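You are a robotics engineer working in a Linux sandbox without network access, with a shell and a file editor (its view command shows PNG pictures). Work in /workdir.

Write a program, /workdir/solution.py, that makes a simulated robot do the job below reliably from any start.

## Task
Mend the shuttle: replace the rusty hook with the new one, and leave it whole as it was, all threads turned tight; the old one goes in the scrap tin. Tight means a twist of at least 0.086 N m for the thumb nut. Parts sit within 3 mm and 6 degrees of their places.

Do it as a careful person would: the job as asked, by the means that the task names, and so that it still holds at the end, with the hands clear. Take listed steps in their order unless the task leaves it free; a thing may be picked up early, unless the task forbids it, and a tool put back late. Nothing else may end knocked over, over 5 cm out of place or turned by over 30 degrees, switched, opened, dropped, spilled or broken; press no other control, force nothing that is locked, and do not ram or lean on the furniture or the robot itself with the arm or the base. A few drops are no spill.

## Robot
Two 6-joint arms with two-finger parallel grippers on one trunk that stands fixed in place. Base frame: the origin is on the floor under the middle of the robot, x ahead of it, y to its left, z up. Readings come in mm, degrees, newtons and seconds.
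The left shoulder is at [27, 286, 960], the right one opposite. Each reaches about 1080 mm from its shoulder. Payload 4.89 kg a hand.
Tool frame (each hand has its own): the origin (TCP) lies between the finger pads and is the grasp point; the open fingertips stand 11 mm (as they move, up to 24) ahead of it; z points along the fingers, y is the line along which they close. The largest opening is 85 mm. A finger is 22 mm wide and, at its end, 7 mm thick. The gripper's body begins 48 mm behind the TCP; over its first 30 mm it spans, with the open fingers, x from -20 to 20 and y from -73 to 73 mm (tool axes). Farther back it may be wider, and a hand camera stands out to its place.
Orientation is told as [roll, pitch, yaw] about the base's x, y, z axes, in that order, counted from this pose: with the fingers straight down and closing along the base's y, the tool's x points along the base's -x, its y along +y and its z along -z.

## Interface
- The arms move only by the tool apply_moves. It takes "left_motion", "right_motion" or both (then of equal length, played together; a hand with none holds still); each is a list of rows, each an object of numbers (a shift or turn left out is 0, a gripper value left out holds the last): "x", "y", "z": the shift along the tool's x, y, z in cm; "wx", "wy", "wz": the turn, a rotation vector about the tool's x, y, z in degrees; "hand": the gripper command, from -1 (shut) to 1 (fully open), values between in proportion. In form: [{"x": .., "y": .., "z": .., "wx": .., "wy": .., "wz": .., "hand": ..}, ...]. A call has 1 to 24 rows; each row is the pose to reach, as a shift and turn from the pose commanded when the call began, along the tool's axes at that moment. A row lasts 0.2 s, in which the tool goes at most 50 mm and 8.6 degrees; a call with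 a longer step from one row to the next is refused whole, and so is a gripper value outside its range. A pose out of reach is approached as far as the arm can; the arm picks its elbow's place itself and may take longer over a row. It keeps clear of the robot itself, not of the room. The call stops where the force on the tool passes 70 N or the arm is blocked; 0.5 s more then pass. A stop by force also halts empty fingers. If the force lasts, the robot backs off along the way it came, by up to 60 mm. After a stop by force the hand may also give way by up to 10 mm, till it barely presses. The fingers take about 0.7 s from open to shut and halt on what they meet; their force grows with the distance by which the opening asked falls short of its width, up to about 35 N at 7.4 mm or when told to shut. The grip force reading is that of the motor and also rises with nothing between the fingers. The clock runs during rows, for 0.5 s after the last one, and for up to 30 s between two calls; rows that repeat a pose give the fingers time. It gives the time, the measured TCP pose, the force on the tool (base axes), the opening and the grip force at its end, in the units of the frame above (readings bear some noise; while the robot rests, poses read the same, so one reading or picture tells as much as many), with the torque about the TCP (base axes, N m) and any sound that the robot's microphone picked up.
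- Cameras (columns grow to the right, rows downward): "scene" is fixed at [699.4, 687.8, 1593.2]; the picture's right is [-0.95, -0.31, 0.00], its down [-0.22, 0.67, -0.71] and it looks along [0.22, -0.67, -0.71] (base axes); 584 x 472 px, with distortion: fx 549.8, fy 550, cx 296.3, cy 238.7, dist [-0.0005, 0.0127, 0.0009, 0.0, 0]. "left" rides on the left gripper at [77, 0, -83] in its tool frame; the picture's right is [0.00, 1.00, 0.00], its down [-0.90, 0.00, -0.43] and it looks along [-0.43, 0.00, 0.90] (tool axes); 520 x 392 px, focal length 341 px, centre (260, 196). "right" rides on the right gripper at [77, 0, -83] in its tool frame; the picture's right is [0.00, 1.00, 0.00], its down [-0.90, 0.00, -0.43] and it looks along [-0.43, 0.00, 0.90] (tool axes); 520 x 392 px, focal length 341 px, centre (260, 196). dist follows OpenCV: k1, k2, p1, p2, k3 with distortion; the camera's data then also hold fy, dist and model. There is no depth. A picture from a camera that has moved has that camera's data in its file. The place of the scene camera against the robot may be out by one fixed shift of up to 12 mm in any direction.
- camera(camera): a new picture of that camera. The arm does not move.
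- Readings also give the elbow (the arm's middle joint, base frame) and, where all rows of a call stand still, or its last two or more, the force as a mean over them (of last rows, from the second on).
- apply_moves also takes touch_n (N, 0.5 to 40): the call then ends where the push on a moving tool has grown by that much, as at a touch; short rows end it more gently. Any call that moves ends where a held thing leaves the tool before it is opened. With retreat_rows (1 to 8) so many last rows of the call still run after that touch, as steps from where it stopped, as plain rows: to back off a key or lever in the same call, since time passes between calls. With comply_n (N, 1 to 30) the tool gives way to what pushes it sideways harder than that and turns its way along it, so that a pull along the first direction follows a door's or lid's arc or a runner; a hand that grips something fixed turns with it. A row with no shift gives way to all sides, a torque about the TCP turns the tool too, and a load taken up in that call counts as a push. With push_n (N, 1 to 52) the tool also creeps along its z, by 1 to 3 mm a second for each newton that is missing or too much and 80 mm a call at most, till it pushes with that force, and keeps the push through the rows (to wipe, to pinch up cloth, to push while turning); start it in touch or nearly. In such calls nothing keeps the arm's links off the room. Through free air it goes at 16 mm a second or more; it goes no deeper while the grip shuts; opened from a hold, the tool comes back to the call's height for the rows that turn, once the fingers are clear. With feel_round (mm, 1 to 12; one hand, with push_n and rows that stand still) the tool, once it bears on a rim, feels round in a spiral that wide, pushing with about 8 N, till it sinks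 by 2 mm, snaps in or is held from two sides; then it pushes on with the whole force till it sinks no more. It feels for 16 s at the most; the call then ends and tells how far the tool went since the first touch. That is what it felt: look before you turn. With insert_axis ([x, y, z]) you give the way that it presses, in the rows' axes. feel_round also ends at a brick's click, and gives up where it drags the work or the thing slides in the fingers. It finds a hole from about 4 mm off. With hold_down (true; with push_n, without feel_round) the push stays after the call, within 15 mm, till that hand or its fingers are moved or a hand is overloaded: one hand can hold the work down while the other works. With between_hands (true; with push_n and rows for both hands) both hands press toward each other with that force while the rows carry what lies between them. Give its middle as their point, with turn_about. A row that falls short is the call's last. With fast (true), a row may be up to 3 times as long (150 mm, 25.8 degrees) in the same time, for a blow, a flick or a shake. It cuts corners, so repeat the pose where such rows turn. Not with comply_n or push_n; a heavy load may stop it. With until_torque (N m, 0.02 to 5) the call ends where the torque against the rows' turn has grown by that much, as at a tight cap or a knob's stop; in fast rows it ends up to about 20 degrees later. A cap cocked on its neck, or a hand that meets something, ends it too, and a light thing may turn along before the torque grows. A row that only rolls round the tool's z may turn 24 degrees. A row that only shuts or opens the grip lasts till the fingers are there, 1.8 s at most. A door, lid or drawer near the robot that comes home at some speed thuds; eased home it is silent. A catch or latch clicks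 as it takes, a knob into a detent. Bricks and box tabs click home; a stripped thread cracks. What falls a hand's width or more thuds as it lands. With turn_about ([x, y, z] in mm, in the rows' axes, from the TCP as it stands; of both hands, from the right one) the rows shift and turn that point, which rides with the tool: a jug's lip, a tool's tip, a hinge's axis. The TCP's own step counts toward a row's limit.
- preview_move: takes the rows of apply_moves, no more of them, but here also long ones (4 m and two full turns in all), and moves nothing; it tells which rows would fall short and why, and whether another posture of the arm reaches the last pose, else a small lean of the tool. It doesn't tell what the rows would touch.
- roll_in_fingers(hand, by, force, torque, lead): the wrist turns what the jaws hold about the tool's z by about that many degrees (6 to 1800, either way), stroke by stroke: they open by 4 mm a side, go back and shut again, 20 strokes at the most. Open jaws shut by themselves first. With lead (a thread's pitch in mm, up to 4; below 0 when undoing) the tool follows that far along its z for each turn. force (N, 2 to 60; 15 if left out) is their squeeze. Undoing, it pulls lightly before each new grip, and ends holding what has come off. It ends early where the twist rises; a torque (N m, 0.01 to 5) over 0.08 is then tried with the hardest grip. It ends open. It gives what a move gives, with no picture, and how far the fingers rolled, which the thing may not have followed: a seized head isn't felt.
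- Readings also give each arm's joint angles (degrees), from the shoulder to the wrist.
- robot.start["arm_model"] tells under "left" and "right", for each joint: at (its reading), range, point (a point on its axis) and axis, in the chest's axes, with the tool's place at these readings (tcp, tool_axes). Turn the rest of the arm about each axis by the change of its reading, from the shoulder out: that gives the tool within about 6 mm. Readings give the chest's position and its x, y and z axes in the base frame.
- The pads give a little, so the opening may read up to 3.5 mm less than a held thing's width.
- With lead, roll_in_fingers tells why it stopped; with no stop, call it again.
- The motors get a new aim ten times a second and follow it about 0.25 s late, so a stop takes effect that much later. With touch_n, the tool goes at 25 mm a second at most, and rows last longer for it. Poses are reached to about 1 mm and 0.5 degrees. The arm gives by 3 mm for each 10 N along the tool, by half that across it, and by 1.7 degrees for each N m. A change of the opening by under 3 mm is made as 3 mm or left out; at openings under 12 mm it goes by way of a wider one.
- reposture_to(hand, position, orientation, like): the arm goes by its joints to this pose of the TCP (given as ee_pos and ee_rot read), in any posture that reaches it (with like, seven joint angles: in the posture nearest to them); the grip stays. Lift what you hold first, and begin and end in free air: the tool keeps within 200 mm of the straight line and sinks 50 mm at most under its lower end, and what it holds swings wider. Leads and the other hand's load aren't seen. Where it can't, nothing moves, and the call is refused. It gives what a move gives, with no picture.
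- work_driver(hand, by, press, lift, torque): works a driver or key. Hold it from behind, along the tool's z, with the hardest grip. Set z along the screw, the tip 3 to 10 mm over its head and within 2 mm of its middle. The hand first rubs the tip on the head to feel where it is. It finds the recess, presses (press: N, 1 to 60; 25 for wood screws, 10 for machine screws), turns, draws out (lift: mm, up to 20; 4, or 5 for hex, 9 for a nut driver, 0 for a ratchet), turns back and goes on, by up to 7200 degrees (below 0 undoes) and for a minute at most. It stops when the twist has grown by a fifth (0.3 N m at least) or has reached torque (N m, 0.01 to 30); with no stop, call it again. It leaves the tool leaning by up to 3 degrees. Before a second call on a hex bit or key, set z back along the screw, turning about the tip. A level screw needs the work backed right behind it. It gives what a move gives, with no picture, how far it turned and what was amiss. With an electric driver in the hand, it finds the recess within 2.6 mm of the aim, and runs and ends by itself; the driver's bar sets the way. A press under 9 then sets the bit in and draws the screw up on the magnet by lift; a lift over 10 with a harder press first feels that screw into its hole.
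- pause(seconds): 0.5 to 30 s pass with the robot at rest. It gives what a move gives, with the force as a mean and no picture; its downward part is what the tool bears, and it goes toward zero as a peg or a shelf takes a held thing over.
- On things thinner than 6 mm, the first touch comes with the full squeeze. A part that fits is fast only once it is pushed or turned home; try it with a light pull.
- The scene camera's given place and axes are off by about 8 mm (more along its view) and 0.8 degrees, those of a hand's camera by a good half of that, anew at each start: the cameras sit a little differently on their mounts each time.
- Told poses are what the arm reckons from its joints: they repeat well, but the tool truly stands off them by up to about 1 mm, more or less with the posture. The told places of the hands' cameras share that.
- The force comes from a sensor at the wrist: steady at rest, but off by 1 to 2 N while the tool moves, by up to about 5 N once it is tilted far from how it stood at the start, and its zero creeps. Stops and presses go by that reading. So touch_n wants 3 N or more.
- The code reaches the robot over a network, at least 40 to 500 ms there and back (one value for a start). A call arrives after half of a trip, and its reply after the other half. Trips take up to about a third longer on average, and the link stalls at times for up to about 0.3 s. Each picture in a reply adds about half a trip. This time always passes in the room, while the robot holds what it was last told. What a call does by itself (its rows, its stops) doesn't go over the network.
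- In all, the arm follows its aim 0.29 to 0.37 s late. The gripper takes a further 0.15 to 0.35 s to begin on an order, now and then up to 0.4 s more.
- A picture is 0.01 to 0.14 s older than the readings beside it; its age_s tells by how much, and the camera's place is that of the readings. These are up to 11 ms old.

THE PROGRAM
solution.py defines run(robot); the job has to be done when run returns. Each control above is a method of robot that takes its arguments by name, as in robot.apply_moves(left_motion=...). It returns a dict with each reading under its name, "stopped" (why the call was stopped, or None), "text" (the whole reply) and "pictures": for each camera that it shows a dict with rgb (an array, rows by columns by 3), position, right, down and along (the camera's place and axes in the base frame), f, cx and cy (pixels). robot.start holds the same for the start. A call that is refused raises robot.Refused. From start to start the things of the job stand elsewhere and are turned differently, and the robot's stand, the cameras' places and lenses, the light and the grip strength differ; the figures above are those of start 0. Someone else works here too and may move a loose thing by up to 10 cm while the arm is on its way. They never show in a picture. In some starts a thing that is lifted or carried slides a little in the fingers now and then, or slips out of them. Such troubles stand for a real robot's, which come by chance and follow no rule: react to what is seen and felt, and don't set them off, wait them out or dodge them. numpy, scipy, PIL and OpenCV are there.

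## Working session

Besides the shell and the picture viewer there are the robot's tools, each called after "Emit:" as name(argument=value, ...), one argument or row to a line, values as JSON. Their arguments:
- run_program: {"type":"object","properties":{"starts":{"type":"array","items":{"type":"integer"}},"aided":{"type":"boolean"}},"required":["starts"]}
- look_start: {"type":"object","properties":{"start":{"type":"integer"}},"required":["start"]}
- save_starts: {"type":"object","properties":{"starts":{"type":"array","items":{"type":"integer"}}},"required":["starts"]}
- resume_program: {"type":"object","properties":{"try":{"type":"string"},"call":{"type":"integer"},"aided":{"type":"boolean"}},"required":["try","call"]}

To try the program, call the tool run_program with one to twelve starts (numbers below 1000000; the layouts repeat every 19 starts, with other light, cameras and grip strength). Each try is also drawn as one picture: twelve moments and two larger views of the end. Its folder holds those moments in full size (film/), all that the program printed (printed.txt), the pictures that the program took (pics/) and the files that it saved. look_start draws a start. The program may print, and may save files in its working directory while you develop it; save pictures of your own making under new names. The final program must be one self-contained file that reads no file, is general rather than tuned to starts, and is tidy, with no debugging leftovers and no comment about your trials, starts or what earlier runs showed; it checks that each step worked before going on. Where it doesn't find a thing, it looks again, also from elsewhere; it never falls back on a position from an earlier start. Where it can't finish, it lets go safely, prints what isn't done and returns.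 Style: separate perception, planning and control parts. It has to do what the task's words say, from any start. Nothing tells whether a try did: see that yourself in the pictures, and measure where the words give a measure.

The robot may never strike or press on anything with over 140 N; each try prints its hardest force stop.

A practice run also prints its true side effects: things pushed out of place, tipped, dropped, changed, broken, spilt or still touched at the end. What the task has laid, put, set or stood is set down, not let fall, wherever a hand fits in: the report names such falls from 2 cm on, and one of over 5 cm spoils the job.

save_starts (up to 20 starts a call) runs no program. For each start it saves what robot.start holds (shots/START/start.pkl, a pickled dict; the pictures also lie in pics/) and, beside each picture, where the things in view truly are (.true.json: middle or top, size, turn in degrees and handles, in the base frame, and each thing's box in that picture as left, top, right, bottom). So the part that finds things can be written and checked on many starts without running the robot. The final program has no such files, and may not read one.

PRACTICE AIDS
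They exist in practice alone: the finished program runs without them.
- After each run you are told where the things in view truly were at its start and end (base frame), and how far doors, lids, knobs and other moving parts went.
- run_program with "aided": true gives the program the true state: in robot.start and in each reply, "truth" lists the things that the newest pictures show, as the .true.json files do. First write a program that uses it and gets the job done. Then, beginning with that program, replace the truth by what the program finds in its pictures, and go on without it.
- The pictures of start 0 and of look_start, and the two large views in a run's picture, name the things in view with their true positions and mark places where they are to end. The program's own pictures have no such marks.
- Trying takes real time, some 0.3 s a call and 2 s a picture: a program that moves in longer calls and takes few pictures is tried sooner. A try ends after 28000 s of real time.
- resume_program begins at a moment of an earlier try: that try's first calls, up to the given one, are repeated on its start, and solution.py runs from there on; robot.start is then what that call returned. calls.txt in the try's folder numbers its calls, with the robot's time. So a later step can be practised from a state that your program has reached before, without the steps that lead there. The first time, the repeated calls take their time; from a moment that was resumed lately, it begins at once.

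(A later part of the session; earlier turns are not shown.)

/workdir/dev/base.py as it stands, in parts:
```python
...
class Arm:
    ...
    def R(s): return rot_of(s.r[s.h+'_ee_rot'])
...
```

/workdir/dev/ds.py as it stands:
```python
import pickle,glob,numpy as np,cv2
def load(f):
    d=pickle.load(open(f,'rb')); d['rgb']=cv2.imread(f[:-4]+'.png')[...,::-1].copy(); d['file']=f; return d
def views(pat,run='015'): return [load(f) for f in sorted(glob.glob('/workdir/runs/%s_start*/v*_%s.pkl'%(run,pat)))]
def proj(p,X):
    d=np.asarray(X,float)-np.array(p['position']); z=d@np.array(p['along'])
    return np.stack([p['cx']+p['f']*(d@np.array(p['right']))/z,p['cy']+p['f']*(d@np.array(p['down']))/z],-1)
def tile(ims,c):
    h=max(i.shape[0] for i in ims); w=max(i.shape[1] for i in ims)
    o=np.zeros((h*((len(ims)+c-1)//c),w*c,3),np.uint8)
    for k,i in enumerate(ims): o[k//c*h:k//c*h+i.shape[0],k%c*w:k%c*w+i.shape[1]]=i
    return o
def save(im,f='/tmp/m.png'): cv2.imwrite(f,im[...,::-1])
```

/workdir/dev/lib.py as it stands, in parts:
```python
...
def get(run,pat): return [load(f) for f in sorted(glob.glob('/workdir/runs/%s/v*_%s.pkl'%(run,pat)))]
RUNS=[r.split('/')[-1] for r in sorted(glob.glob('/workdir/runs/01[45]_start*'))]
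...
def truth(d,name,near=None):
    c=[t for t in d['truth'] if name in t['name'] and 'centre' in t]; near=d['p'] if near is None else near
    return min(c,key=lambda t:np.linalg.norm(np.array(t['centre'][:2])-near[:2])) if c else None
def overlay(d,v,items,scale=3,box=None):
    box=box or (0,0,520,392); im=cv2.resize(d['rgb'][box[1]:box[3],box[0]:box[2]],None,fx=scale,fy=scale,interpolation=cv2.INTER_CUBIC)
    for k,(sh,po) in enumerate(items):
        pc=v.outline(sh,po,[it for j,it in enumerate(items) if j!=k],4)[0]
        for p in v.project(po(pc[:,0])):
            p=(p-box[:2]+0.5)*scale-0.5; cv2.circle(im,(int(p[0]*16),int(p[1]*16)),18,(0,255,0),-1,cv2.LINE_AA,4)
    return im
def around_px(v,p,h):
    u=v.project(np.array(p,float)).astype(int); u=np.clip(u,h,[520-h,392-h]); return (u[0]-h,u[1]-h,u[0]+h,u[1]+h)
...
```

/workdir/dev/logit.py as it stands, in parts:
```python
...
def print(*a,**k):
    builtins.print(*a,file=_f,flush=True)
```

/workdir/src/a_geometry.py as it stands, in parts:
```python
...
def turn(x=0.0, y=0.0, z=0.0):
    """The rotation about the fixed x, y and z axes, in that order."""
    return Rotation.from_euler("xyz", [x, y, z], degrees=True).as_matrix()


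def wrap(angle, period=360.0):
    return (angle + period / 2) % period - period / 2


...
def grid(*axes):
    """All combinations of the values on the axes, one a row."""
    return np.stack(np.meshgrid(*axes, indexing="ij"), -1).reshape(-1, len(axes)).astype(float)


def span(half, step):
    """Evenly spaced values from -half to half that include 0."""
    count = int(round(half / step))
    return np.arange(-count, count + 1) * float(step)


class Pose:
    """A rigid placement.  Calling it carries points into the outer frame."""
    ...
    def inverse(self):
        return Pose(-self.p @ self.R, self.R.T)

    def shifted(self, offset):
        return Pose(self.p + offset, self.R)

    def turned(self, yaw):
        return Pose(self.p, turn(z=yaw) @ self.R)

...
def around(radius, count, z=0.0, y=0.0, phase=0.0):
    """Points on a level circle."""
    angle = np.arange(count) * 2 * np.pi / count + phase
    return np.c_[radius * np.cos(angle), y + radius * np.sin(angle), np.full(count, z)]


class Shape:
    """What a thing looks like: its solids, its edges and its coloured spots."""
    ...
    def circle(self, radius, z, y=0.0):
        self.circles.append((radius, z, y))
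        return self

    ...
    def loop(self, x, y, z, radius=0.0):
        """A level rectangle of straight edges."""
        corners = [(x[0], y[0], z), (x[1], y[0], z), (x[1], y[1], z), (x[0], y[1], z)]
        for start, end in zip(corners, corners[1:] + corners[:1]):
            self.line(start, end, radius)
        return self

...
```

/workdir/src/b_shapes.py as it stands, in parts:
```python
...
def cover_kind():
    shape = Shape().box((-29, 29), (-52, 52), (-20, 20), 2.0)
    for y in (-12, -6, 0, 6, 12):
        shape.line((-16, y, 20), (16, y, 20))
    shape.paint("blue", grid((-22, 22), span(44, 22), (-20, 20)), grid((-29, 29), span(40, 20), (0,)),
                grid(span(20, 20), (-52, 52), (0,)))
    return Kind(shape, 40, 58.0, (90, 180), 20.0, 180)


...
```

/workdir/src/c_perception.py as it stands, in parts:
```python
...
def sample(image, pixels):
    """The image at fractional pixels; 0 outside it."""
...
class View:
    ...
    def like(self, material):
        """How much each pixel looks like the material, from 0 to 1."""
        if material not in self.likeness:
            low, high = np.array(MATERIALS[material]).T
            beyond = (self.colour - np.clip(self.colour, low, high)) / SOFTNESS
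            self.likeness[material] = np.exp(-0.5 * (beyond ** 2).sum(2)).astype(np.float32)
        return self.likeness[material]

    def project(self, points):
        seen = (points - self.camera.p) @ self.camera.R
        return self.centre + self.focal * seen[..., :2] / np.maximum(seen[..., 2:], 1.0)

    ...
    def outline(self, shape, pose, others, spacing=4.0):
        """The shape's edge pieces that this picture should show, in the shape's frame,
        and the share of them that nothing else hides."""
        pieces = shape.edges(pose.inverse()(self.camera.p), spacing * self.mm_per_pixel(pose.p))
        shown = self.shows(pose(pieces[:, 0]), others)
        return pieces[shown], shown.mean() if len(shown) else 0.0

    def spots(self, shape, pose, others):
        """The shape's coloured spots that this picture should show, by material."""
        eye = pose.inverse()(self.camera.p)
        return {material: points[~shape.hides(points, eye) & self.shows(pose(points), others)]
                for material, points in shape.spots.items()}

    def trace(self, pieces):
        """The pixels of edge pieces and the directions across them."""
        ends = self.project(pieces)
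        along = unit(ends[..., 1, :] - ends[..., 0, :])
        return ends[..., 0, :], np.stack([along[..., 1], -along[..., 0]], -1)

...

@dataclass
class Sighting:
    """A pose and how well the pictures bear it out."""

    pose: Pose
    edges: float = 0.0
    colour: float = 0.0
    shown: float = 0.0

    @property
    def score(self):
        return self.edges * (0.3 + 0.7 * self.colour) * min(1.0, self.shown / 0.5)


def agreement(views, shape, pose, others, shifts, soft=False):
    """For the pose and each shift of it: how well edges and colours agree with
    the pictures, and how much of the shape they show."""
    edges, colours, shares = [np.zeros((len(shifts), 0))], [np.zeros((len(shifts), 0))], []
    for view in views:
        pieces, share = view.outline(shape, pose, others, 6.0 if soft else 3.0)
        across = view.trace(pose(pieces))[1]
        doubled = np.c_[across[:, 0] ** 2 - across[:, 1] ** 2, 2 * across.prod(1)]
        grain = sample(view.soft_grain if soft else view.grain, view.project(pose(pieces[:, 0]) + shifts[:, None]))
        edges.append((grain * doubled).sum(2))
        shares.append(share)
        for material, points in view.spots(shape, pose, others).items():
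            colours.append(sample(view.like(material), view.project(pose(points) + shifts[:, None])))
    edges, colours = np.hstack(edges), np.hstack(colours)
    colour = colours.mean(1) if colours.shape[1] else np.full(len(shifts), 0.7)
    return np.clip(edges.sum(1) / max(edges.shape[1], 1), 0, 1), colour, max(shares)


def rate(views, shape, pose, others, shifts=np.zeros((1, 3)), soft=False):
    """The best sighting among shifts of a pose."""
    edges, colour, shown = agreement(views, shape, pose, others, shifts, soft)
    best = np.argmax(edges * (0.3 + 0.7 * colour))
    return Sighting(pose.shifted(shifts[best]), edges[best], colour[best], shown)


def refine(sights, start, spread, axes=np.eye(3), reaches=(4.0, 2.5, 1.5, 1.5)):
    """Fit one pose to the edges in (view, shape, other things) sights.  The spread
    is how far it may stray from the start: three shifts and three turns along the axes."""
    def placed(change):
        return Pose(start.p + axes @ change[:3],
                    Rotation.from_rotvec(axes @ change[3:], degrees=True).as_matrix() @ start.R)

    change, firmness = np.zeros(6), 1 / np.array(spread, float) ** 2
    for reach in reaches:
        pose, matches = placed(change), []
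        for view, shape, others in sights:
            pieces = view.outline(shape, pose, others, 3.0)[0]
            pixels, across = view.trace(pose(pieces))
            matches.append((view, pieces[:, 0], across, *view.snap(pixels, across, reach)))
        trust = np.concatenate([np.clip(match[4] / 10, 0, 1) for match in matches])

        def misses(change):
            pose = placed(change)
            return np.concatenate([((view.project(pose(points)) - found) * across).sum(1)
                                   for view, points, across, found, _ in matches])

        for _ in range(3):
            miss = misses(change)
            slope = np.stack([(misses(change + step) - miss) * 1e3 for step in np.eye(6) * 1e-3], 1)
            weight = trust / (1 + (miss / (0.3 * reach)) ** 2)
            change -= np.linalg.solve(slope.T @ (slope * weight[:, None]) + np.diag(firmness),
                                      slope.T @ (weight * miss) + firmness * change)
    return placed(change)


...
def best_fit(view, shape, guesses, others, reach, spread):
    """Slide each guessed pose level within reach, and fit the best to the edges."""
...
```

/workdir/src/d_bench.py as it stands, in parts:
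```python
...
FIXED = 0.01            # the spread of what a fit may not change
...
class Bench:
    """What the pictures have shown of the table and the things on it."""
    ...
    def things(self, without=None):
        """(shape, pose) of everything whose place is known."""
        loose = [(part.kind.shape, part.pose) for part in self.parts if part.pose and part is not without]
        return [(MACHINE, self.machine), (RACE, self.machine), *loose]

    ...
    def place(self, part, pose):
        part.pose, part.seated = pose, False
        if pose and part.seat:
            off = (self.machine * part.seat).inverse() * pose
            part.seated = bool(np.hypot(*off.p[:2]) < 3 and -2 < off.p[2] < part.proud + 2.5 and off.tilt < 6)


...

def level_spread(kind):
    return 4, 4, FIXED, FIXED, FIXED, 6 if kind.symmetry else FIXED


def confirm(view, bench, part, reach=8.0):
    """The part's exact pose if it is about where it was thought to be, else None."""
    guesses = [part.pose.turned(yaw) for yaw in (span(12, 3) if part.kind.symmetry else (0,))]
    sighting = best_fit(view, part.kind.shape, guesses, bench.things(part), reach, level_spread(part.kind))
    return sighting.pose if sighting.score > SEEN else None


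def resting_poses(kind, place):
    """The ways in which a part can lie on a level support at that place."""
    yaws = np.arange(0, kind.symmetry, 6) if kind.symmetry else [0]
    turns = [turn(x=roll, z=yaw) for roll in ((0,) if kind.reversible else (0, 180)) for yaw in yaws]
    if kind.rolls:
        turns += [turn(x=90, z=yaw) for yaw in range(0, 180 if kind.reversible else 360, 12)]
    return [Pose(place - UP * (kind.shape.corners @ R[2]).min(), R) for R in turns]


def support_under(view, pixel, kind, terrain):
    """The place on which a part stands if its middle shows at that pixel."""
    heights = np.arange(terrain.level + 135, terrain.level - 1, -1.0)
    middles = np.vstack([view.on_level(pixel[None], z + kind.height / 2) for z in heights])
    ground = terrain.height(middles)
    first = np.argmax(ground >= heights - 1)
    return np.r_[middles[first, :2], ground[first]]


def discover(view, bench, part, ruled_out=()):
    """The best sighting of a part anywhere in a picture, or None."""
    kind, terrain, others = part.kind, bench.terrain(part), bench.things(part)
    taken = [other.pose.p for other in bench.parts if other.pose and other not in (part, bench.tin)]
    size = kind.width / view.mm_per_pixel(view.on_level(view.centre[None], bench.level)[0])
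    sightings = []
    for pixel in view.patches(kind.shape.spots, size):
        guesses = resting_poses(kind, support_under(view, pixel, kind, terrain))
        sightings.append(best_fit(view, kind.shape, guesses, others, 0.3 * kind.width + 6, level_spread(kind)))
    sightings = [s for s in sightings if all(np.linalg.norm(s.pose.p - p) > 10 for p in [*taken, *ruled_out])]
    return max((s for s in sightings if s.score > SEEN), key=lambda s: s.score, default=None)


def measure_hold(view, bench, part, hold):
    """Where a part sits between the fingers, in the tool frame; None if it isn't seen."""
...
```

View /tmp/m.png

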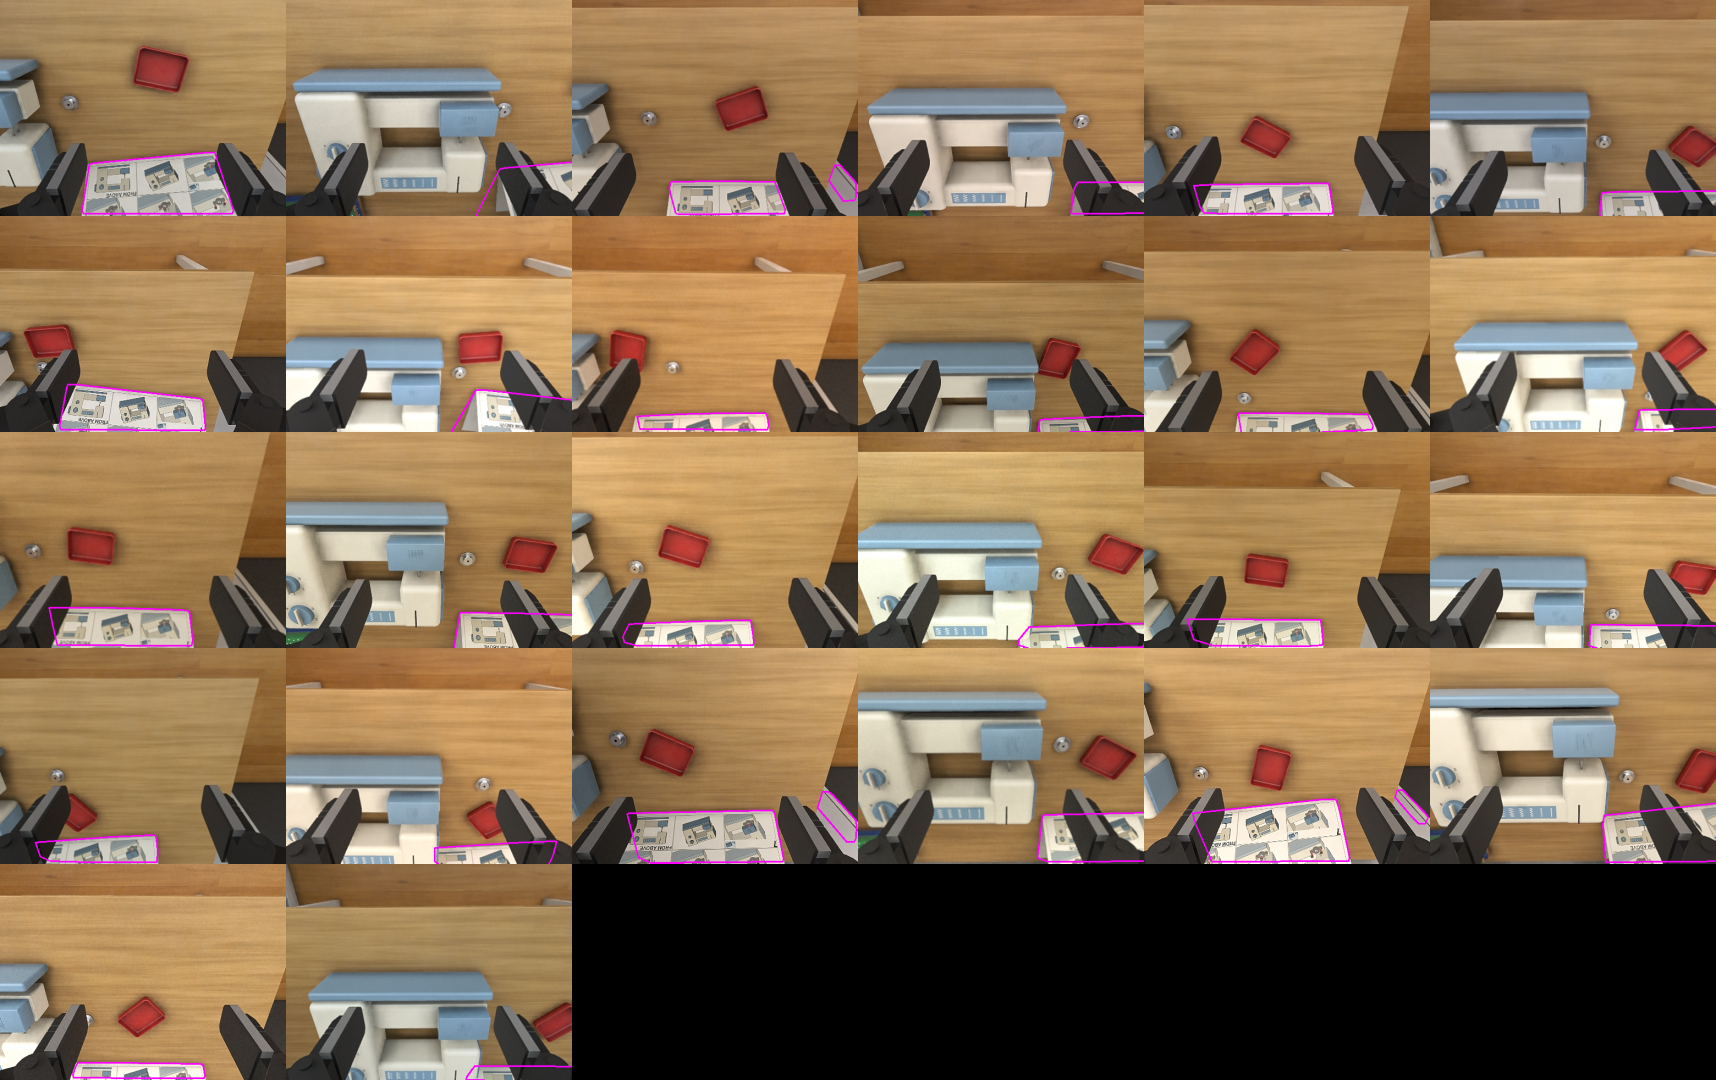

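```bash
cd /workdir; python - <<'E'
s=open('src/c_perception.py').read()
a=s.index('@dataclass\nclass Sighting'); b=s.index('def refine(')
s=s[:a]+'''@dataclass
class Sighting:
    """A pose and how well the pictures bear it out."""

    pose: Pose
    edges: float    # how well the expected edges show, from 0 to 1
    colour: float   # how well the colours fit, from 0 to 1
    shown: float    # the share of the edges that nothing hides
    length: int     # the number of edge pieces that were compared

    @property
    def score(self):
        return self.edges * (0.3 + 0.7 * self.colour) * min(1.0, self.shown / 0.5)

    @property
    def evidence(self):
        """Like the score, but in favour of the pose that explains more edges."""
        return (self.score - 0.2) * np.sqrt(self.length)


def agreement(views, shape, pose, others, shifts, soft=False):
    """For the pose and each shift of it: how well edges and colours agree with
    the pictures.  Also how much of the shape they show, as a share and in pieces."""
    edges, colours, shares = [], [np.zeros((len(shifts), 0))], []
    for view in views:
        pieces, share = view.outline(shape, pose, others, 4.0 if soft else 3.0)
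        across = view.trace(pose(pieces))[1]
        doubled = np.c_[across[:, 0] ** 2 - across[:, 1] ** 2, 2 * across.prod(1)]
        grain = sample(view.soft_grain if soft else view.grain, view.project(pose(pieces[:, 0]) + shifts[:, None]))
        edges.append((grain * doubled).sum(2))
        shares.append(share)
        for material, points in view.spots(shape, pose, others).items():
            colours.append(sample(view.like(material), view.project(pose(points) + shifts[:, None])))
    edges, colours = np.hstack(edges), np.hstack(colours)
    colour = colours.mean(1) if colours.shape[1] else np.full(len(shifts), 0.7)
    return np.clip(edges.sum(1) / max(edges.shape[1], 1), 0, 1), colour, max(shares), edges.shape[1]


def rate(views, shape, pose, others, shifts=np.zeros((1, 3)), soft=False):
    """The best sighting among shifts of a pose."""
    edges, colour, shown, length = agreement(views, shape, pose, others, shifts, soft)
    best = np.argmax(edges * (0.3 + 0.7 * colour))
    return Sighting(pose.shifted(shifts[best]), edges[best], colour[best], shown, length)


'''+s[b:]
open('src/c_perception.py','w').write(s)
s=open('src/d_bench.py').read()
a=s.index('def resting_poses'); b=s.index('def support_under')
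s=s[:a]+'''def resting_poses(kind, place):
    """For each face on which a part can lie at that place, its poses at all yaws."""
    faces = [(0, kind.symmetry or 1, 6)]
    if not kind.reversible:
        faces.append((180, kind.symmetry or 1, 6))
    if kind.rolls:
        faces.append((90, 180 if kind.reversible else 360, 12))
    for roll, period, step in faces:
        pose = Pose(place - UP * (kind.shape.corners @ turn(x=roll)[2]).min(), turn(x=roll))
        yield [pose.turned(yaw) for yaw in range(0, period, step)]


'''+s[b:]
s=s.replace('''        guesses = resting_poses(kind, support_under(view, pixel, kind, terrain))
        sightings.append(best_fit(view, kind.shape, guesses, others, 0.3 * kind.width + 6, level_spread(kind)))
''','''        for guesses in resting_poses(kind, support_under(view, pixel, kind, terrain)):
            spread = level_spread(kind.symmetry or 0 < guesses[0].tilt < 180)
            sightings.append(best_fit(view, kind.shape, guesses, others, 0.3 * kind.width + 6, spread))
''')
s=s.replace("key=lambda s: s.score, default=None)","key=lambda s: s.evidence, default=None)")
s=s.replace('''def level_spread(kind):
    return 4, 4, FIXED, FIXED, FIXED, 6 if kind.symmetry else FIXED''','''def level_spread(turning):
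    return 4, 4, FIXED, FIXED, FIXED, 6 if turning else FIXED''')
s=s.replace("reach, level_spread(part.kind))","reach, level_spread(part.kind.symmetry))")
s=s.replace("0 < guesses[0].tilt < 180","10 < guesses[0].tilt < 170")
open('src/d_bench.py','w').write(s)
E
cat >> dev/lib.py <<'E'
def bench_from(d,S=None):
    """bench from the truth in a dumped view"""
    b=Bench(); T=d['truth']
    m=[t for t in T if 'machine' in t['name']]
    b.machine=Pose(np.array(m[0]['centre'])-[69,-140,67],turn(z=m[0]['yaw']+90)) if m else Pose(S)
    nuts=list(b.nuts)
    for t in T:
        n=t['name']
        p={'shuttle cover':b.cover,'bobbin case':b.case,'wound bobbin':b.bobbin,'race ring':b.ring,'rusty hook':b.old_hook,'new hook':b.new_hook}.get(n)
        if n=='thumb nut': p=nuts.pop() if t['centre'][1]>b.machine.p[1] and len(nuts)>1 else nuts.pop(0)
        if n=='scrap tin': b.tin.pose=Pose(np.array(t['top'])+[0,0,7],turn(z=t['yaw']+90))
        if p:
            po=Pose(t['centre'],turn(x=180 if t['tilt']>170 else 0,z=t['yaw']+90))
            if p in (b.old_hook,b.new_hook): po.p[2]+=0.5
            b.place(p,po)
    return b
def runS(run): return np.array(truth(get(run,'surveyR')[0],'cover')['centre'])-[0,0,110]
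def part_of(b,kind,near):
    c={'cover':[b.cover],'case':[b.case],'bobbin':[b.bobbin],'ring':[b.ring],'old':[b.old_hook],'new':[b.new_hook],'nut':b.nuts}[kind]
    c=[p for p in c if p.pose]
    return min(c,key=lambda p:np.linalg.norm(p.pose.p[:2]-near[:2])) if c else None
E
cat > /tmp/a.py <<'E'
exec(open('/workdir/dev/lib.py').read())
import time,collections
res=collections.defaultdict(list)
for run in RUNS[int(sys.argv[1])::2]:
    S=runS(run)
    for d in get(run,'surveyL')+get(run,'surveyR')+get(run,'hover_*')+get(run,'put_*')+get(run,'slip'):
        if 'scene' in d['tag']: continue
        v=view(d); b=bench_from(d,S)
        kind=d['tag'].split('_')[1] if '_' in d['tag'] else 'new'
        p=part_of(b,kind,d['p'])
        if p is None or p.seated: continue
        t=time.time(); s=discover(v,b,p); t=time.time()-t
        e=s and s.pose.p-p.pose.p
        ok=s and np.linalg.norm(e)<(8 if 'survey' in d['tag'] else 3) and abs(s.pose.tilt-p.pose.tilt)<10
        if not ok: print(run,d['file'][-22:],p.pose.p,s and (e,int(s.pose.tilt),round(s.score,2)))
        else: res[kind,d['tag'][:3]=='sur'].append(np.r_[e,wrap(s.pose.yaw-p.pose.yaw,180) if p.kind.symmetry else 0,s.score,t])
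for k,a in res.items():
    a=np.array(a); print(k,len(a),'mean',a.mean(0),'sd',a.std(0)[:4],'min score %.2f'%a[:,4].min())
E
python /tmp/a.py 0 > /tmp/o0 & python /tmp/a.py 1 > /tmp/o1; wait; cat /tmp/o0 /tmp/o1
```

```text
Traceback (most recent call last):
  File "/tmp/a.py", line 8, in <module>
    v=view(d); b=bench_from(d,S)
                 ~~~~~~~~~~^^^^^
  File "<string>", line 69, in bench_from
KeyError: 'top'
Traceback (most recent call last):
  File "/tmp/a.py", line 8, in <module>
    v=view(d); b=bench_from(d,S)
                 ~~~~~~~~~~^^^^^
  File "<string>", line 69, in bench_from
KeyError: 'top'
```

```bash
cd /workdir; sed -i "s/b.tin.pose=Pose(np.array(t\['top'\])+\[0,0,7\],/b.tin.pose=Pose(np.array(t['top'])+[0,0,7] if 'top' in t else t['centre'],/" dev/lib.py; export OMP_NUM_THREADS=1 OPENBLAS_NUM_THREADS=1; python /tmp/a.py 0 > /tmp/o0 & python /tmp/a.py 1 > /tmp/o1; wait; cat /tmp/o0 /tmp/o1
```

```text
015_start13 _start13/v073_slip.pkl [ 708.  -148.   841.5] None
015_start16 art16/v008_surveyR.pkl [878.  141.  747.5] None
015_start16 t16/v047_hover_old.pkl [735.   28.  747.5] None
015_start16 _start16/v035_slip.pkl [878.  141.  747.5] None
015_start4 tart4/v007_surveyL.pkl [971.   -2.  747.5] None
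015_start8 tart8/v007_surveyL.pkl [897.   84.  747.5] (array([-9.47,  3.34,  0.  ]), 179, np.float64(0.64))
015_start8 tart8/v008_surveyR.pkl [897.   84.  747.5] None
015_start8 8/v089_hover_cover.pkl [ 642. -385.  760.] (array([-0.22,  1.52, -0.  ]), 179, np.float64(0.83))
('new', True) 10 mean [-1.35  0.55 -0.    0.    0.7   0.21] sd [2.01 0.98 0.   0.  ] min score 0.63
('old', False) 23 mean [-0.07  0.19  0.    0.    0.71  0.18] sd [0.53 0.74 0.   0.  ] min score 0.66
('new', False) 21 mean [-0.04  0.44  0.    0.    0.76  0.34] sd [0.37 0.53 0.   0.  ] min score 0.69
('ring', False) 19 mean [-0.01  0.36 -0.    0.04  0.76  4.34] sd [0.42 0.57 0.   0.18] min score 0.70
('nut', False) 27 mean [-0.18  0.46 -0.5   0.    0.79  0.67] sd [0.5 0.6 0.  0. ] min score 0.68
('bobbin', False) 11 mean [ 0.01 -0.28  0.    0.    0.72  1.27] sd [0.36 0.58 0.   0.  ] min score 0.70
('case', False) 11 mean [-0.02 -0.12 -0.5  -0.03  0.79  8.08] sd [0.46 0.58 0.   0.35] min score 0.74
('cover', False) 10 mean [ 0.06 -0.17 -0.    0.14  0.79  3.7 ] sd [0.39 0.8  0.   0.15] min score 0.76
015_start12 t12/v042_hover_old.pkl [589.   82.  748.5] (array([ 0.76, -7.15, -1.  ]), 0, np.float64(0.72))
015_start15 art15/v007_surveyL.pkl [888.  -35.  747.5] None
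015_start15 15/v036_hover_ring.pkl [ 792. -161.  849.] None
015_start15 _start15/v035_slip.pkl [888.  -35.  747.5] None
015_start18 art18/v007_surveyL.pkl [976.  117.  747.5] (array([-12.24,   4.04,  -0.  ]), 179, np.float64(0.75))
015_start18 art18/v008_surveyR.pkl [976.  117.  747.5] (array([-6.88, -8.66,  0.  ]), 179, np.float64(0.43))
('new', True) 9 mean [-1.2   0.09 -0.    0.    0.73  0.2 ] sd [1.57 0.86 0.   0.  ] min score 0.64
('old', False) 16 mean [0.01 0.02 0.   0.   0.72 0.19] sd [0.5  0.66 0.   0.  ] min score 0.65
('new', False) 16 mean [-0.13  0.07  0.    0.    0.76  0.34] sd [0.53 0.61 0.   0.  ] min score 0.56
('ring', False) 15 mean [-0.4   0.32 -0.    0.07  0.8   3.4 ] sd [0.34 0.56 0.   0.23] min score 0.77
('nut', False) 20 mean [-0.12  0.73 -0.5   0.    0.8   0.81] sd [0.44 0.45 0.   0.  ] min score 0.77
('bobbin', False) 10 mean [-0.05 -0.01  0.    0.    0.72  1.27] sd [0.41 0.63 0.   0.  ] min score 0.70
('case', False) 10 mean [-0.24 -0.26 -0.5  -0.16  0.79  8.35] sd [0.37 0.2  0.   0.36] min score 0.76
('cover', False) 11 mean [-0.08  0.46 -0.   -0.14  0.79  3.79] sd [0.46 0.49 0.   0.25] min score 0.73
```

```bash
cd /workdir; python - <<'E'
s=open('src/b_shapes.py').read()
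s=s.replace("shape = Shape().box((-29, 29), (-52, 52), (-20, 20), 2.0)\n","shape = Shape().box((-29, 29), (-52, 52), (-20, 20), 2.0).loop((-26, 26), (-49, 49), -20)\n")
open('src/b_shapes.py','w').write(s)
E
cat > /tmp/a.py <<'E'
exec(open('/workdir/dev/lib.py').read())
import time,collections
res=collections.defaultdict(list)
for run in RUNS[int(sys.argv[1])::2]:
    S=runS(run)
    for d in get(run,'lift_*')+get(run,'carry_*')+get(run,'over_*'):
        v=view(d); b=bench_from(d,S)
        kind=d['tag'].split('_')[1]
        p=part_of(b,kind,d['p'])
        if p is None or d['w']<p.kind.width-2 or abs(d['rpy'][1])>3: continue
        true=v.tool.inverse()*p.pose
        nom={'cover':25.2,'case':19.1,'bobbin':19.3,'nut':19.4,'ring':18,'old':22.7,'new':22.7}[kind]
        hold=Pose((0,0,nom),true.R@turn(z=5))
        t=time.time(); h=measure_hold(v,b,p,hold); t=time.time()-t
        if h is None: print(run,d['file'][-22:],'None',true.p); continue
        e=h.p-true.p; ey=wrap((v.tool*h).yaw-p.pose.yaw,180) if p.kind.symmetry else 0
        if abs(e).max()>1.8 or abs(ey)>1.5: print(run,d['file'][-22:],true.p,e,ey)
        res[kind].append(np.r_[e,ey,h.p-hold.p,rate([v],p.kind.shape,v.tool*h,b.things(p)).score,t])
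for k,a in res.items():
    a=np.array(a); print(k,len(a),'mean',a.mean(0),'sd',a.std(0)[:7],'min score %.2f'%a[:,7].min())
E
export OMP_NUM_THREADS=1 OPENBLAS_NUM_THREADS=1; python /tmp/a.py 0 > /tmp/o0 & python /tmp/a.py 1 > /tmp/o1; wait; cat /tmp/o0 /tmp/o1
```

```text
014_start1 rt1/v016_lift_case.pkl None [ 0.3   0.29 18.4 ]
014_start1 art1/v047_lift_new.pkl [ 0.44  0.4  21.2 ] [-0.29 -0.37  2.36] 0
014_start1 art1/v051_lift_new.pkl None [-0.36 -0.34 22.1 ]
014_start1 rt1/v025_carry_nut.pkl [ 1.64 -0.03 18.61] [-2.02 -0.01  1.65] 0
014_start1 rt1/v048_carry_new.pkl [ 1.92 -0.8  21.71] [-1.79  0.79  1.84] 0
014_start1 rt1/v052_carry_new.pkl None [-0.44  0.09 22.3 ]
015_start13 t13/v016_lift_case.pkl None [ 0.4  -0.07 19.8 ]
015_start13 rt13/v038_lift_old.pkl None [-0.    0.22 22.7 ]
015_start13 rt13/v043_lift_old.pkl None [-1.32 -0.06 22.4 ]
015_start13 rt13/v051_lift_new.pkl None [ 0.04  0.3  21.7 ]
015_start13 13/v017_carry_case.pkl None [-0.29  1.17 19.8 ]
015_start13 t13/v029_carry_nut.pkl None [ 1.54  0.16 20.3 ]
015_start13 t13/v039_carry_old.pkl None [-0.36  0.54 22.2 ]
015_start13 t13/v044_carry_old.pkl None [-0.82  0.6  22.  ]
015_start13 t13/v048_carry_new.pkl [ 2.64  0.2  21.3 ] [-2.57 -0.17  1.82] 0
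015_start13 t13/v052_carry_new.pkl None [-0.58 -0.15 21.6 ]
015_start13 rt13/v053_over_new.pkl None [ 0.34  0.5  22.3 ]
015_start2 rt2/v016_lift_case.pkl None [-0.73 -0.2  19.1 ]
015_start2 art2/v043_lift_old.pkl None [-0.36  0.32 22.3 ]
015_start2 rt2/v044_carry_old.pkl None [-0.76 -0.27 21.2 ]
015_start2 rt2/v067_carry_nut.pkl None [-0.7 -0.3 19.3]
015_start4 art4/v028_lift_nut.pkl None [-0.02 -0.48 19.5 ]
015_start4 4/v082_lift_bobbin.pkl [ 1.47  0.33 19.1 ] [-0.81 -0.32  1.98] 0
015_start6 rt6/v016_lift_case.pkl [ 0.17 -0.17 18.7 ] [-0.22  0.14  1.84] -0.05073877349119016
015_start6 art6/v038_lift_old.pkl [ 0.02  0.29 22.  ] [-0.23 -0.28  1.98] 0
015_start6 art6/v047_lift_new.pkl None [-0.01  0.31 21.3 ]
015_start6 art6/v051_lift_new.pkl [ 0.46 -0.06 21.4 ] [-0.77  0.09  2.03] 0
015_start6 t6/v017_carry_case.pkl [ 0.5  0.2 18.5] [-0.81 -0.24  2.38] -0.08276251252570432
015_start6 rt6/v039_carry_old.pkl [ 0.    0.28 21.8 ] [-0.11 -0.31  1.99] 0
015_start6 rt6/v044_carry_old.pkl [ 0.86 -0.1  20.7 ] [-0.71  0.06  1.95] 0
015_start6 art6/v053_over_new.pkl [ 0.7   0.08 21.1 ] [-0.9  -0.08  2.07] 0
015_start8 rt8/v016_lift_case.pkl None [-0.17 -0.97 18.9 ]
015_start8 art8/v051_lift_new.pkl None [ 0.1  -1.16 22.2 ]
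015_start8 t8/v017_carry_case.pkl [-0.33 -0.27 18.4 ] [0.47 0.2  2.57] 0.047729712799565505
015_start8 rt8/v025_carry_nut.pkl None [ 1.37 -0.76 20.1 ]
015_start8 rt8/v029_carry_nut.pkl None [ 0.27 -0.93 20.  ]
015_start8 rt8/v039_carry_old.pkl None [ 0.18 -0.76 23.1 ]
015_start8 rt8/v052_carry_new.pkl None [ 0.56 -0.7  22.3 ]
015_start8 rt8/v072_carry_nut.pkl None [ 0.23 -1.03 18.9 ]
015_start8 t8/v084_carry_case.pkl None [-0.07 -0.2  19.8 ]
015_start8 art8/v053_over_new.pkl None [ 0.36 -1.   21.8 ]
015_start8 rt8/v085_over_case.pkl None [ 0.53 -0.38 19.2 ]
015_start8 t8/v092_over_cover.pkl [ 0.28 -0.69 25.1 ] [-1.34  0.8   1.95] 0.4545343196161724
cover 25 mean [-0.02  0.06  0.43 -0.01 -0.03  0.02  0.93  0.69  0.27] sd [0.63 0.41 0.66 0.31 0.49 0.05 1.18] min score 0.44
bobbin 25 mean [-0.47  0.09  0.41  0.   -0.04 -0.01  0.57  0.77  0.03] sd [0.54 0.41 0.75 0.   0.24 0.04 0.72] min score 0.60
nut 47 mean [-0.52 -0.02  0.46  0.   -0.27 -0.01  0.87  0.71  0.02] sd [0.61 0.46 0.61 0.   0.12 0.05 0.87] min score 0.51
ring 30 mean [-0.39  0.1   0.42  0.12 -0.51 -0.    0.45  0.76  0.28] sd [0.5  0.53 0.56 0.19 0.57 0.04 0.53] min score 0.57
old 20 mean [-0.43  0.16  1.15  0.   -0.25  0.    0.37  0.59  0.03] sd [0.33 0.31 0.49 0.   0.25 0.03 0.56] min score 0.47
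new 16 mean [-0.93  0.02  1.47  0.   -0.3   0.03  0.46  0.67  0.03] sd [0.58 0.31 0.45 0.   0.33 0.03 0.31] min score 0.58
case 18 mean [-0.23 -0.1   1.49  0.08 -0.17 -0.02  1.32  0.72  0.12] sd [0.5  0.29 0.44 0.3  0.21 0.05 0.78] min score 0.44
015_start12 t12/v025_carry_nut.pkl None [-0.33  0.4  19.7 ]
015_start15 t15/v016_lift_case.pkl [ 0.1  0.1 18.1] [-0.55 -0.13  2.07] 0.2974865745849229
015_start15 rt15/v028_lift_nut.pkl [ 1.29  0.49 21.1 ] [-1.2  -0.44  1.94] 0
015_start15 t15/v032_lift_ring.pkl [-0.23 -0.81 18.6 ] [-0.63  0.8   1.85] 0.03345298279278097
015_start15 5/v011_carry_cover.pkl [ 0.04 -0.55 26.2 ] [-0.56  0.6   2.26] -0.49948018764197855
015_start15 15/v017_carry_case.pkl [-0.3 -0.2 18.9] [0.39 0.25 3.02] 0.6500597882074715
015_start15 t15/v029_carry_nut.pkl [ 1.74 -0.13 21.3 ] [-1.95  0.12  2.27] 0
015_start18 t18/v016_lift_case.pkl None [-0.46 -0.5  18.6 ]
015_start18 t18/v083_lift_case.pkl [ 1.27 -0.4  18.8 ] [-1.76  0.35  2.04] 0.19425596895399622
015_start18 18/v090_lift_cover.pkl [-0.2 -0.6 26.2] [-0.73  0.62  1.81] -0.816115007882459
015_start18 18/v017_carry_case.pkl [ 0.03 -0.7  17.9 ] [0.01 1.07 2.21] -0.030241771782442584
015_start18 t18/v025_carry_nut.pkl [ 0.97 -0.3  19.9 ] [-1.14  0.22  2.23] 0
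015_start18 t18/v052_carry_new.pkl None [ 0.4 -0.1 21.2]
015_start18 t18/v066_carry_nut.pkl None [-0.8  -0.07 18.3 ]
015_start18 t18/v072_carry_nut.pkl [ 0.1  -1.27 19.4 ] [-0.33  1.23  1.86] 0
015_start18 8/v091_carry_cover.pkl [-0.39 -0.75 25.7 ] [-0.3   0.88  1.84] -0.37585281425580774
015_start18 rt18/v053_over_new.pkl None [-0.1 -0.4 21.4]
015_start18 18/v092_over_cover.pkl [-0.25 -0.61 25.2 ] [-0.22  0.73  2.35] -0.803835983391707
015_start3 rt3/v016_lift_case.pkl None [-0.   -0.47 18.4 ]
015_start3 art3/v038_lift_old.pkl None [-0.06 -0.12 22.1 ]
015_start3 art3/v043_lift_old.pkl None [-0.61  1.04 21.71]
015_start3 art3/v051_lift_new.pkl None [-1.04 -0.3  22.3 ]
015_start3 rt3/v044_carry_old.pkl [-1.94  1.42 22.49] [ 1.93 -1.54 -1.04] 0
015_start3 rt3/v048_carry_new.pkl [ 1.28  0.61 22.1 ] [-1.2  -0.58  1.93] 0
015_start3 rt3/v052_carry_new.pkl None [-0.7  -0.67 21.9 ]
015_start3 rt3/v072_carry_nut.pkl None [ 0.5  -0.23 19.2 ]
015_start3 art3/v053_over_new.pkl None [-0.8  -0.11 22.6 ]
015_start5 art5/v047_lift_new.pkl None [-0.6   0.46 22.  ]
015_start5 art5/v051_lift_new.pkl [-0.06 -0.3  21.1 ] [-0.53  0.3   1.91] 0
015_start5 rt5/v048_carry_new.pkl None [-0.5  0.3 22.2]
015_start5 rt5/v066_carry_nut.pkl None [ 0.5   0.33 18.4 ]
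cover 25 mean [-0.19  0.27  0.48 -0.16 -0.31  0.04  1.24  0.7   0.28] sd [0.4  0.36 0.93 0.32 0.35 0.05 2.19] min score 0.49
case 22 mean [-0.62  0.15  1.15  0.06 -0.3  -0.02  1.11  0.76  0.12] sd [0.61 0.39 0.79 0.39 0.19 0.09 0.75] min score 0.45
bobbin 24 mean [-0.4   0.19  0.12  0.   -0.14 -0.03  0.04  0.77  0.03] sd [0.48 0.36 0.75 0.   0.09 0.04 0.72] min score 0.61
nut 44 mean [-0.66 -0.03  0.34  0.   -0.24 -0.01  0.92  0.62  0.02] sd [0.48 0.5  0.88 0.   0.13 0.05 1.33] min score 0.43
ring 26 mean [-0.42  0.27  0.31  0.05 -0.55  0.01  0.42  0.77  0.28] sd [0.49 0.47 0.82 0.31 0.4  0.02 0.86] min score 0.68
old 17 mean [-0.4  -0.03  0.67  0.   -0.42 -0.01 -0.06  0.59  0.03] sd [0.65 0.45 0.77 0.   0.22 0.06 0.9 ] min score 0.43
new 16 mean [-0.71  0.07  1.2   0.   -0.45 -0.02  0.32  0.71  0.03] sd [0.36 0.44 0.38 0.   0.24 0.03 0.45] min score 0.68
```

```bash
cd /workdir; cat > /tmp/b.py <<'E'
exec(open('/workdir/dev/lib.py').read())
ims=[]
L=[('015_start13','016'),('015_start13','051'),('015_start13','038'),('015_start13','029'),('015_start8','072'),('015_start15','017'),('015_start6','053'),('015_start18','092'),('015_start15','032'),('015_start3','072'),('015_start4','082'),('015_start3','053')]
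for run,n in L:
    d=load(glob.glob('/workdir/runs/%s/v%s_*.pkl'%(run,n))[0]); S=runS(run)
    v=view(d); b=bench_from(d,S); kind=d['tag'].split('_')[1]; p=part_of(b,kind,d['p'])
    s=rate([v],p.kind.shape,p.pose,b.things(p)); print(run,n,kind,p.pose.p,'%.2f %.2f %.2f'%(s.edges,s.colour,s.shown),s.length)
    h=55 if kind not in('cover','ring') else 170
    ims.append(overlay(d,v,[(p.kind.shape,p.pose)],400/2/h,around_px(v,p.pose.p,h)))
save(tile(ims,4))
E
python /tmp/b.py
```

```text
015_start13 016 case [ 745. -150.  886.] 0.39 1.00 0.82 143
015_start13 051 new [591.  -97.  777.5] 0.28 1.00 0.61 182
015_start13 038 old [ 745.  -150.   871.5] 0.33 0.90 0.60 178
015_start13 029 nut [ 592. -261.  775.] 0.36 0.95 0.72 80
015_start8 072 nut [797. -88. 882.] 0.45 0.93 0.81 85
015_start15 017 case [ 692. -385.  777.] 0.81 1.00 0.81 138
015_start6 053 new [ 645.  -101.   872.5] 0.59 0.82 0.60 170
015_start18 092 cover [796. -50. 887.] 0.58 0.75 0.95 463
015_start15 032 ring [ 846. -150.  873.] 0.40 1.00 0.95 429
015_start3 072 nut [ 745. -139.  881.] 0.46 0.92 0.75 76
015_start4 082 bobbin [ 692. -341.  776.] 0.84 0.90 0.59 79
015_start3 053 new [745.  -99.  871.5] 0.30 1.00 0.63 174
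```

View /tmp/m.png

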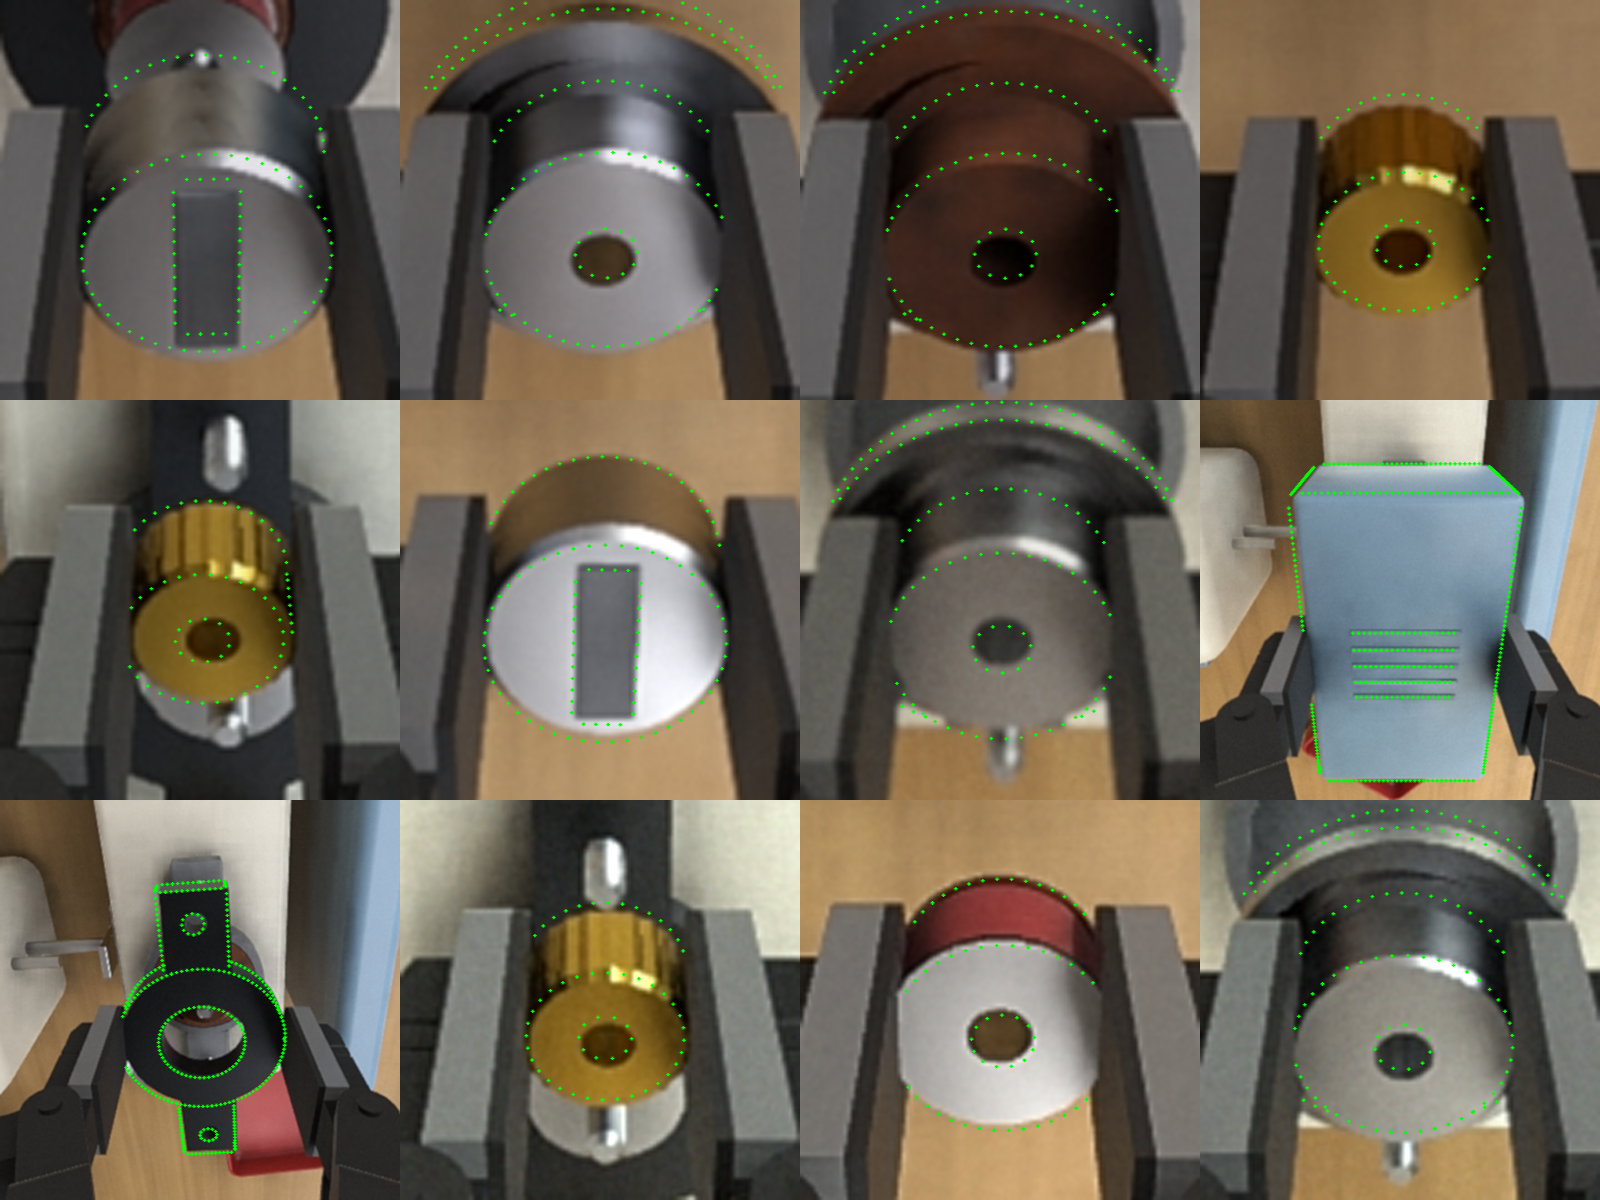

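```bash
cd /workdir; cat > /tmp/b.py <<'E'
exec(open('/workdir/dev/lib.py').read())
ims=[]
for run in RUNS:
    S=runS(run)
    for d in get(run,'hover_new')[:1]+get(run,'put_new')[:1]+get(run,'newbeak')[:1]+get(run,'oldbeak')[1:2]:
        v=view(d); b=bench_from(d,S); p=b.old_hook if 'old' in d['tag'] else b.new_hook
        if not p.pose: continue
        po=confirm(v,b,p)
        if not po: continue
        g=grid(span(25,0.25),span(25,0.25),(-3.5,))
        im=sample(d['rgb'].astype(np.float32),v.project(po(g))).reshape(201,201,3).transpose(1,0,2)[::-1]
        im=np.clip(im*(150/np.percentile(im[40:160,40:160],80)),0,255).astype(np.uint8).copy()
        for q in around(20,24): cv2.circle(im,(int(100+4*q[0]),int(100-4*q[1])),1,(0,255,0),-1)
        ims.append(im)
save(tile(ims[:40],8))
E
python /tmp/b.py
```

```text
(no output)
```

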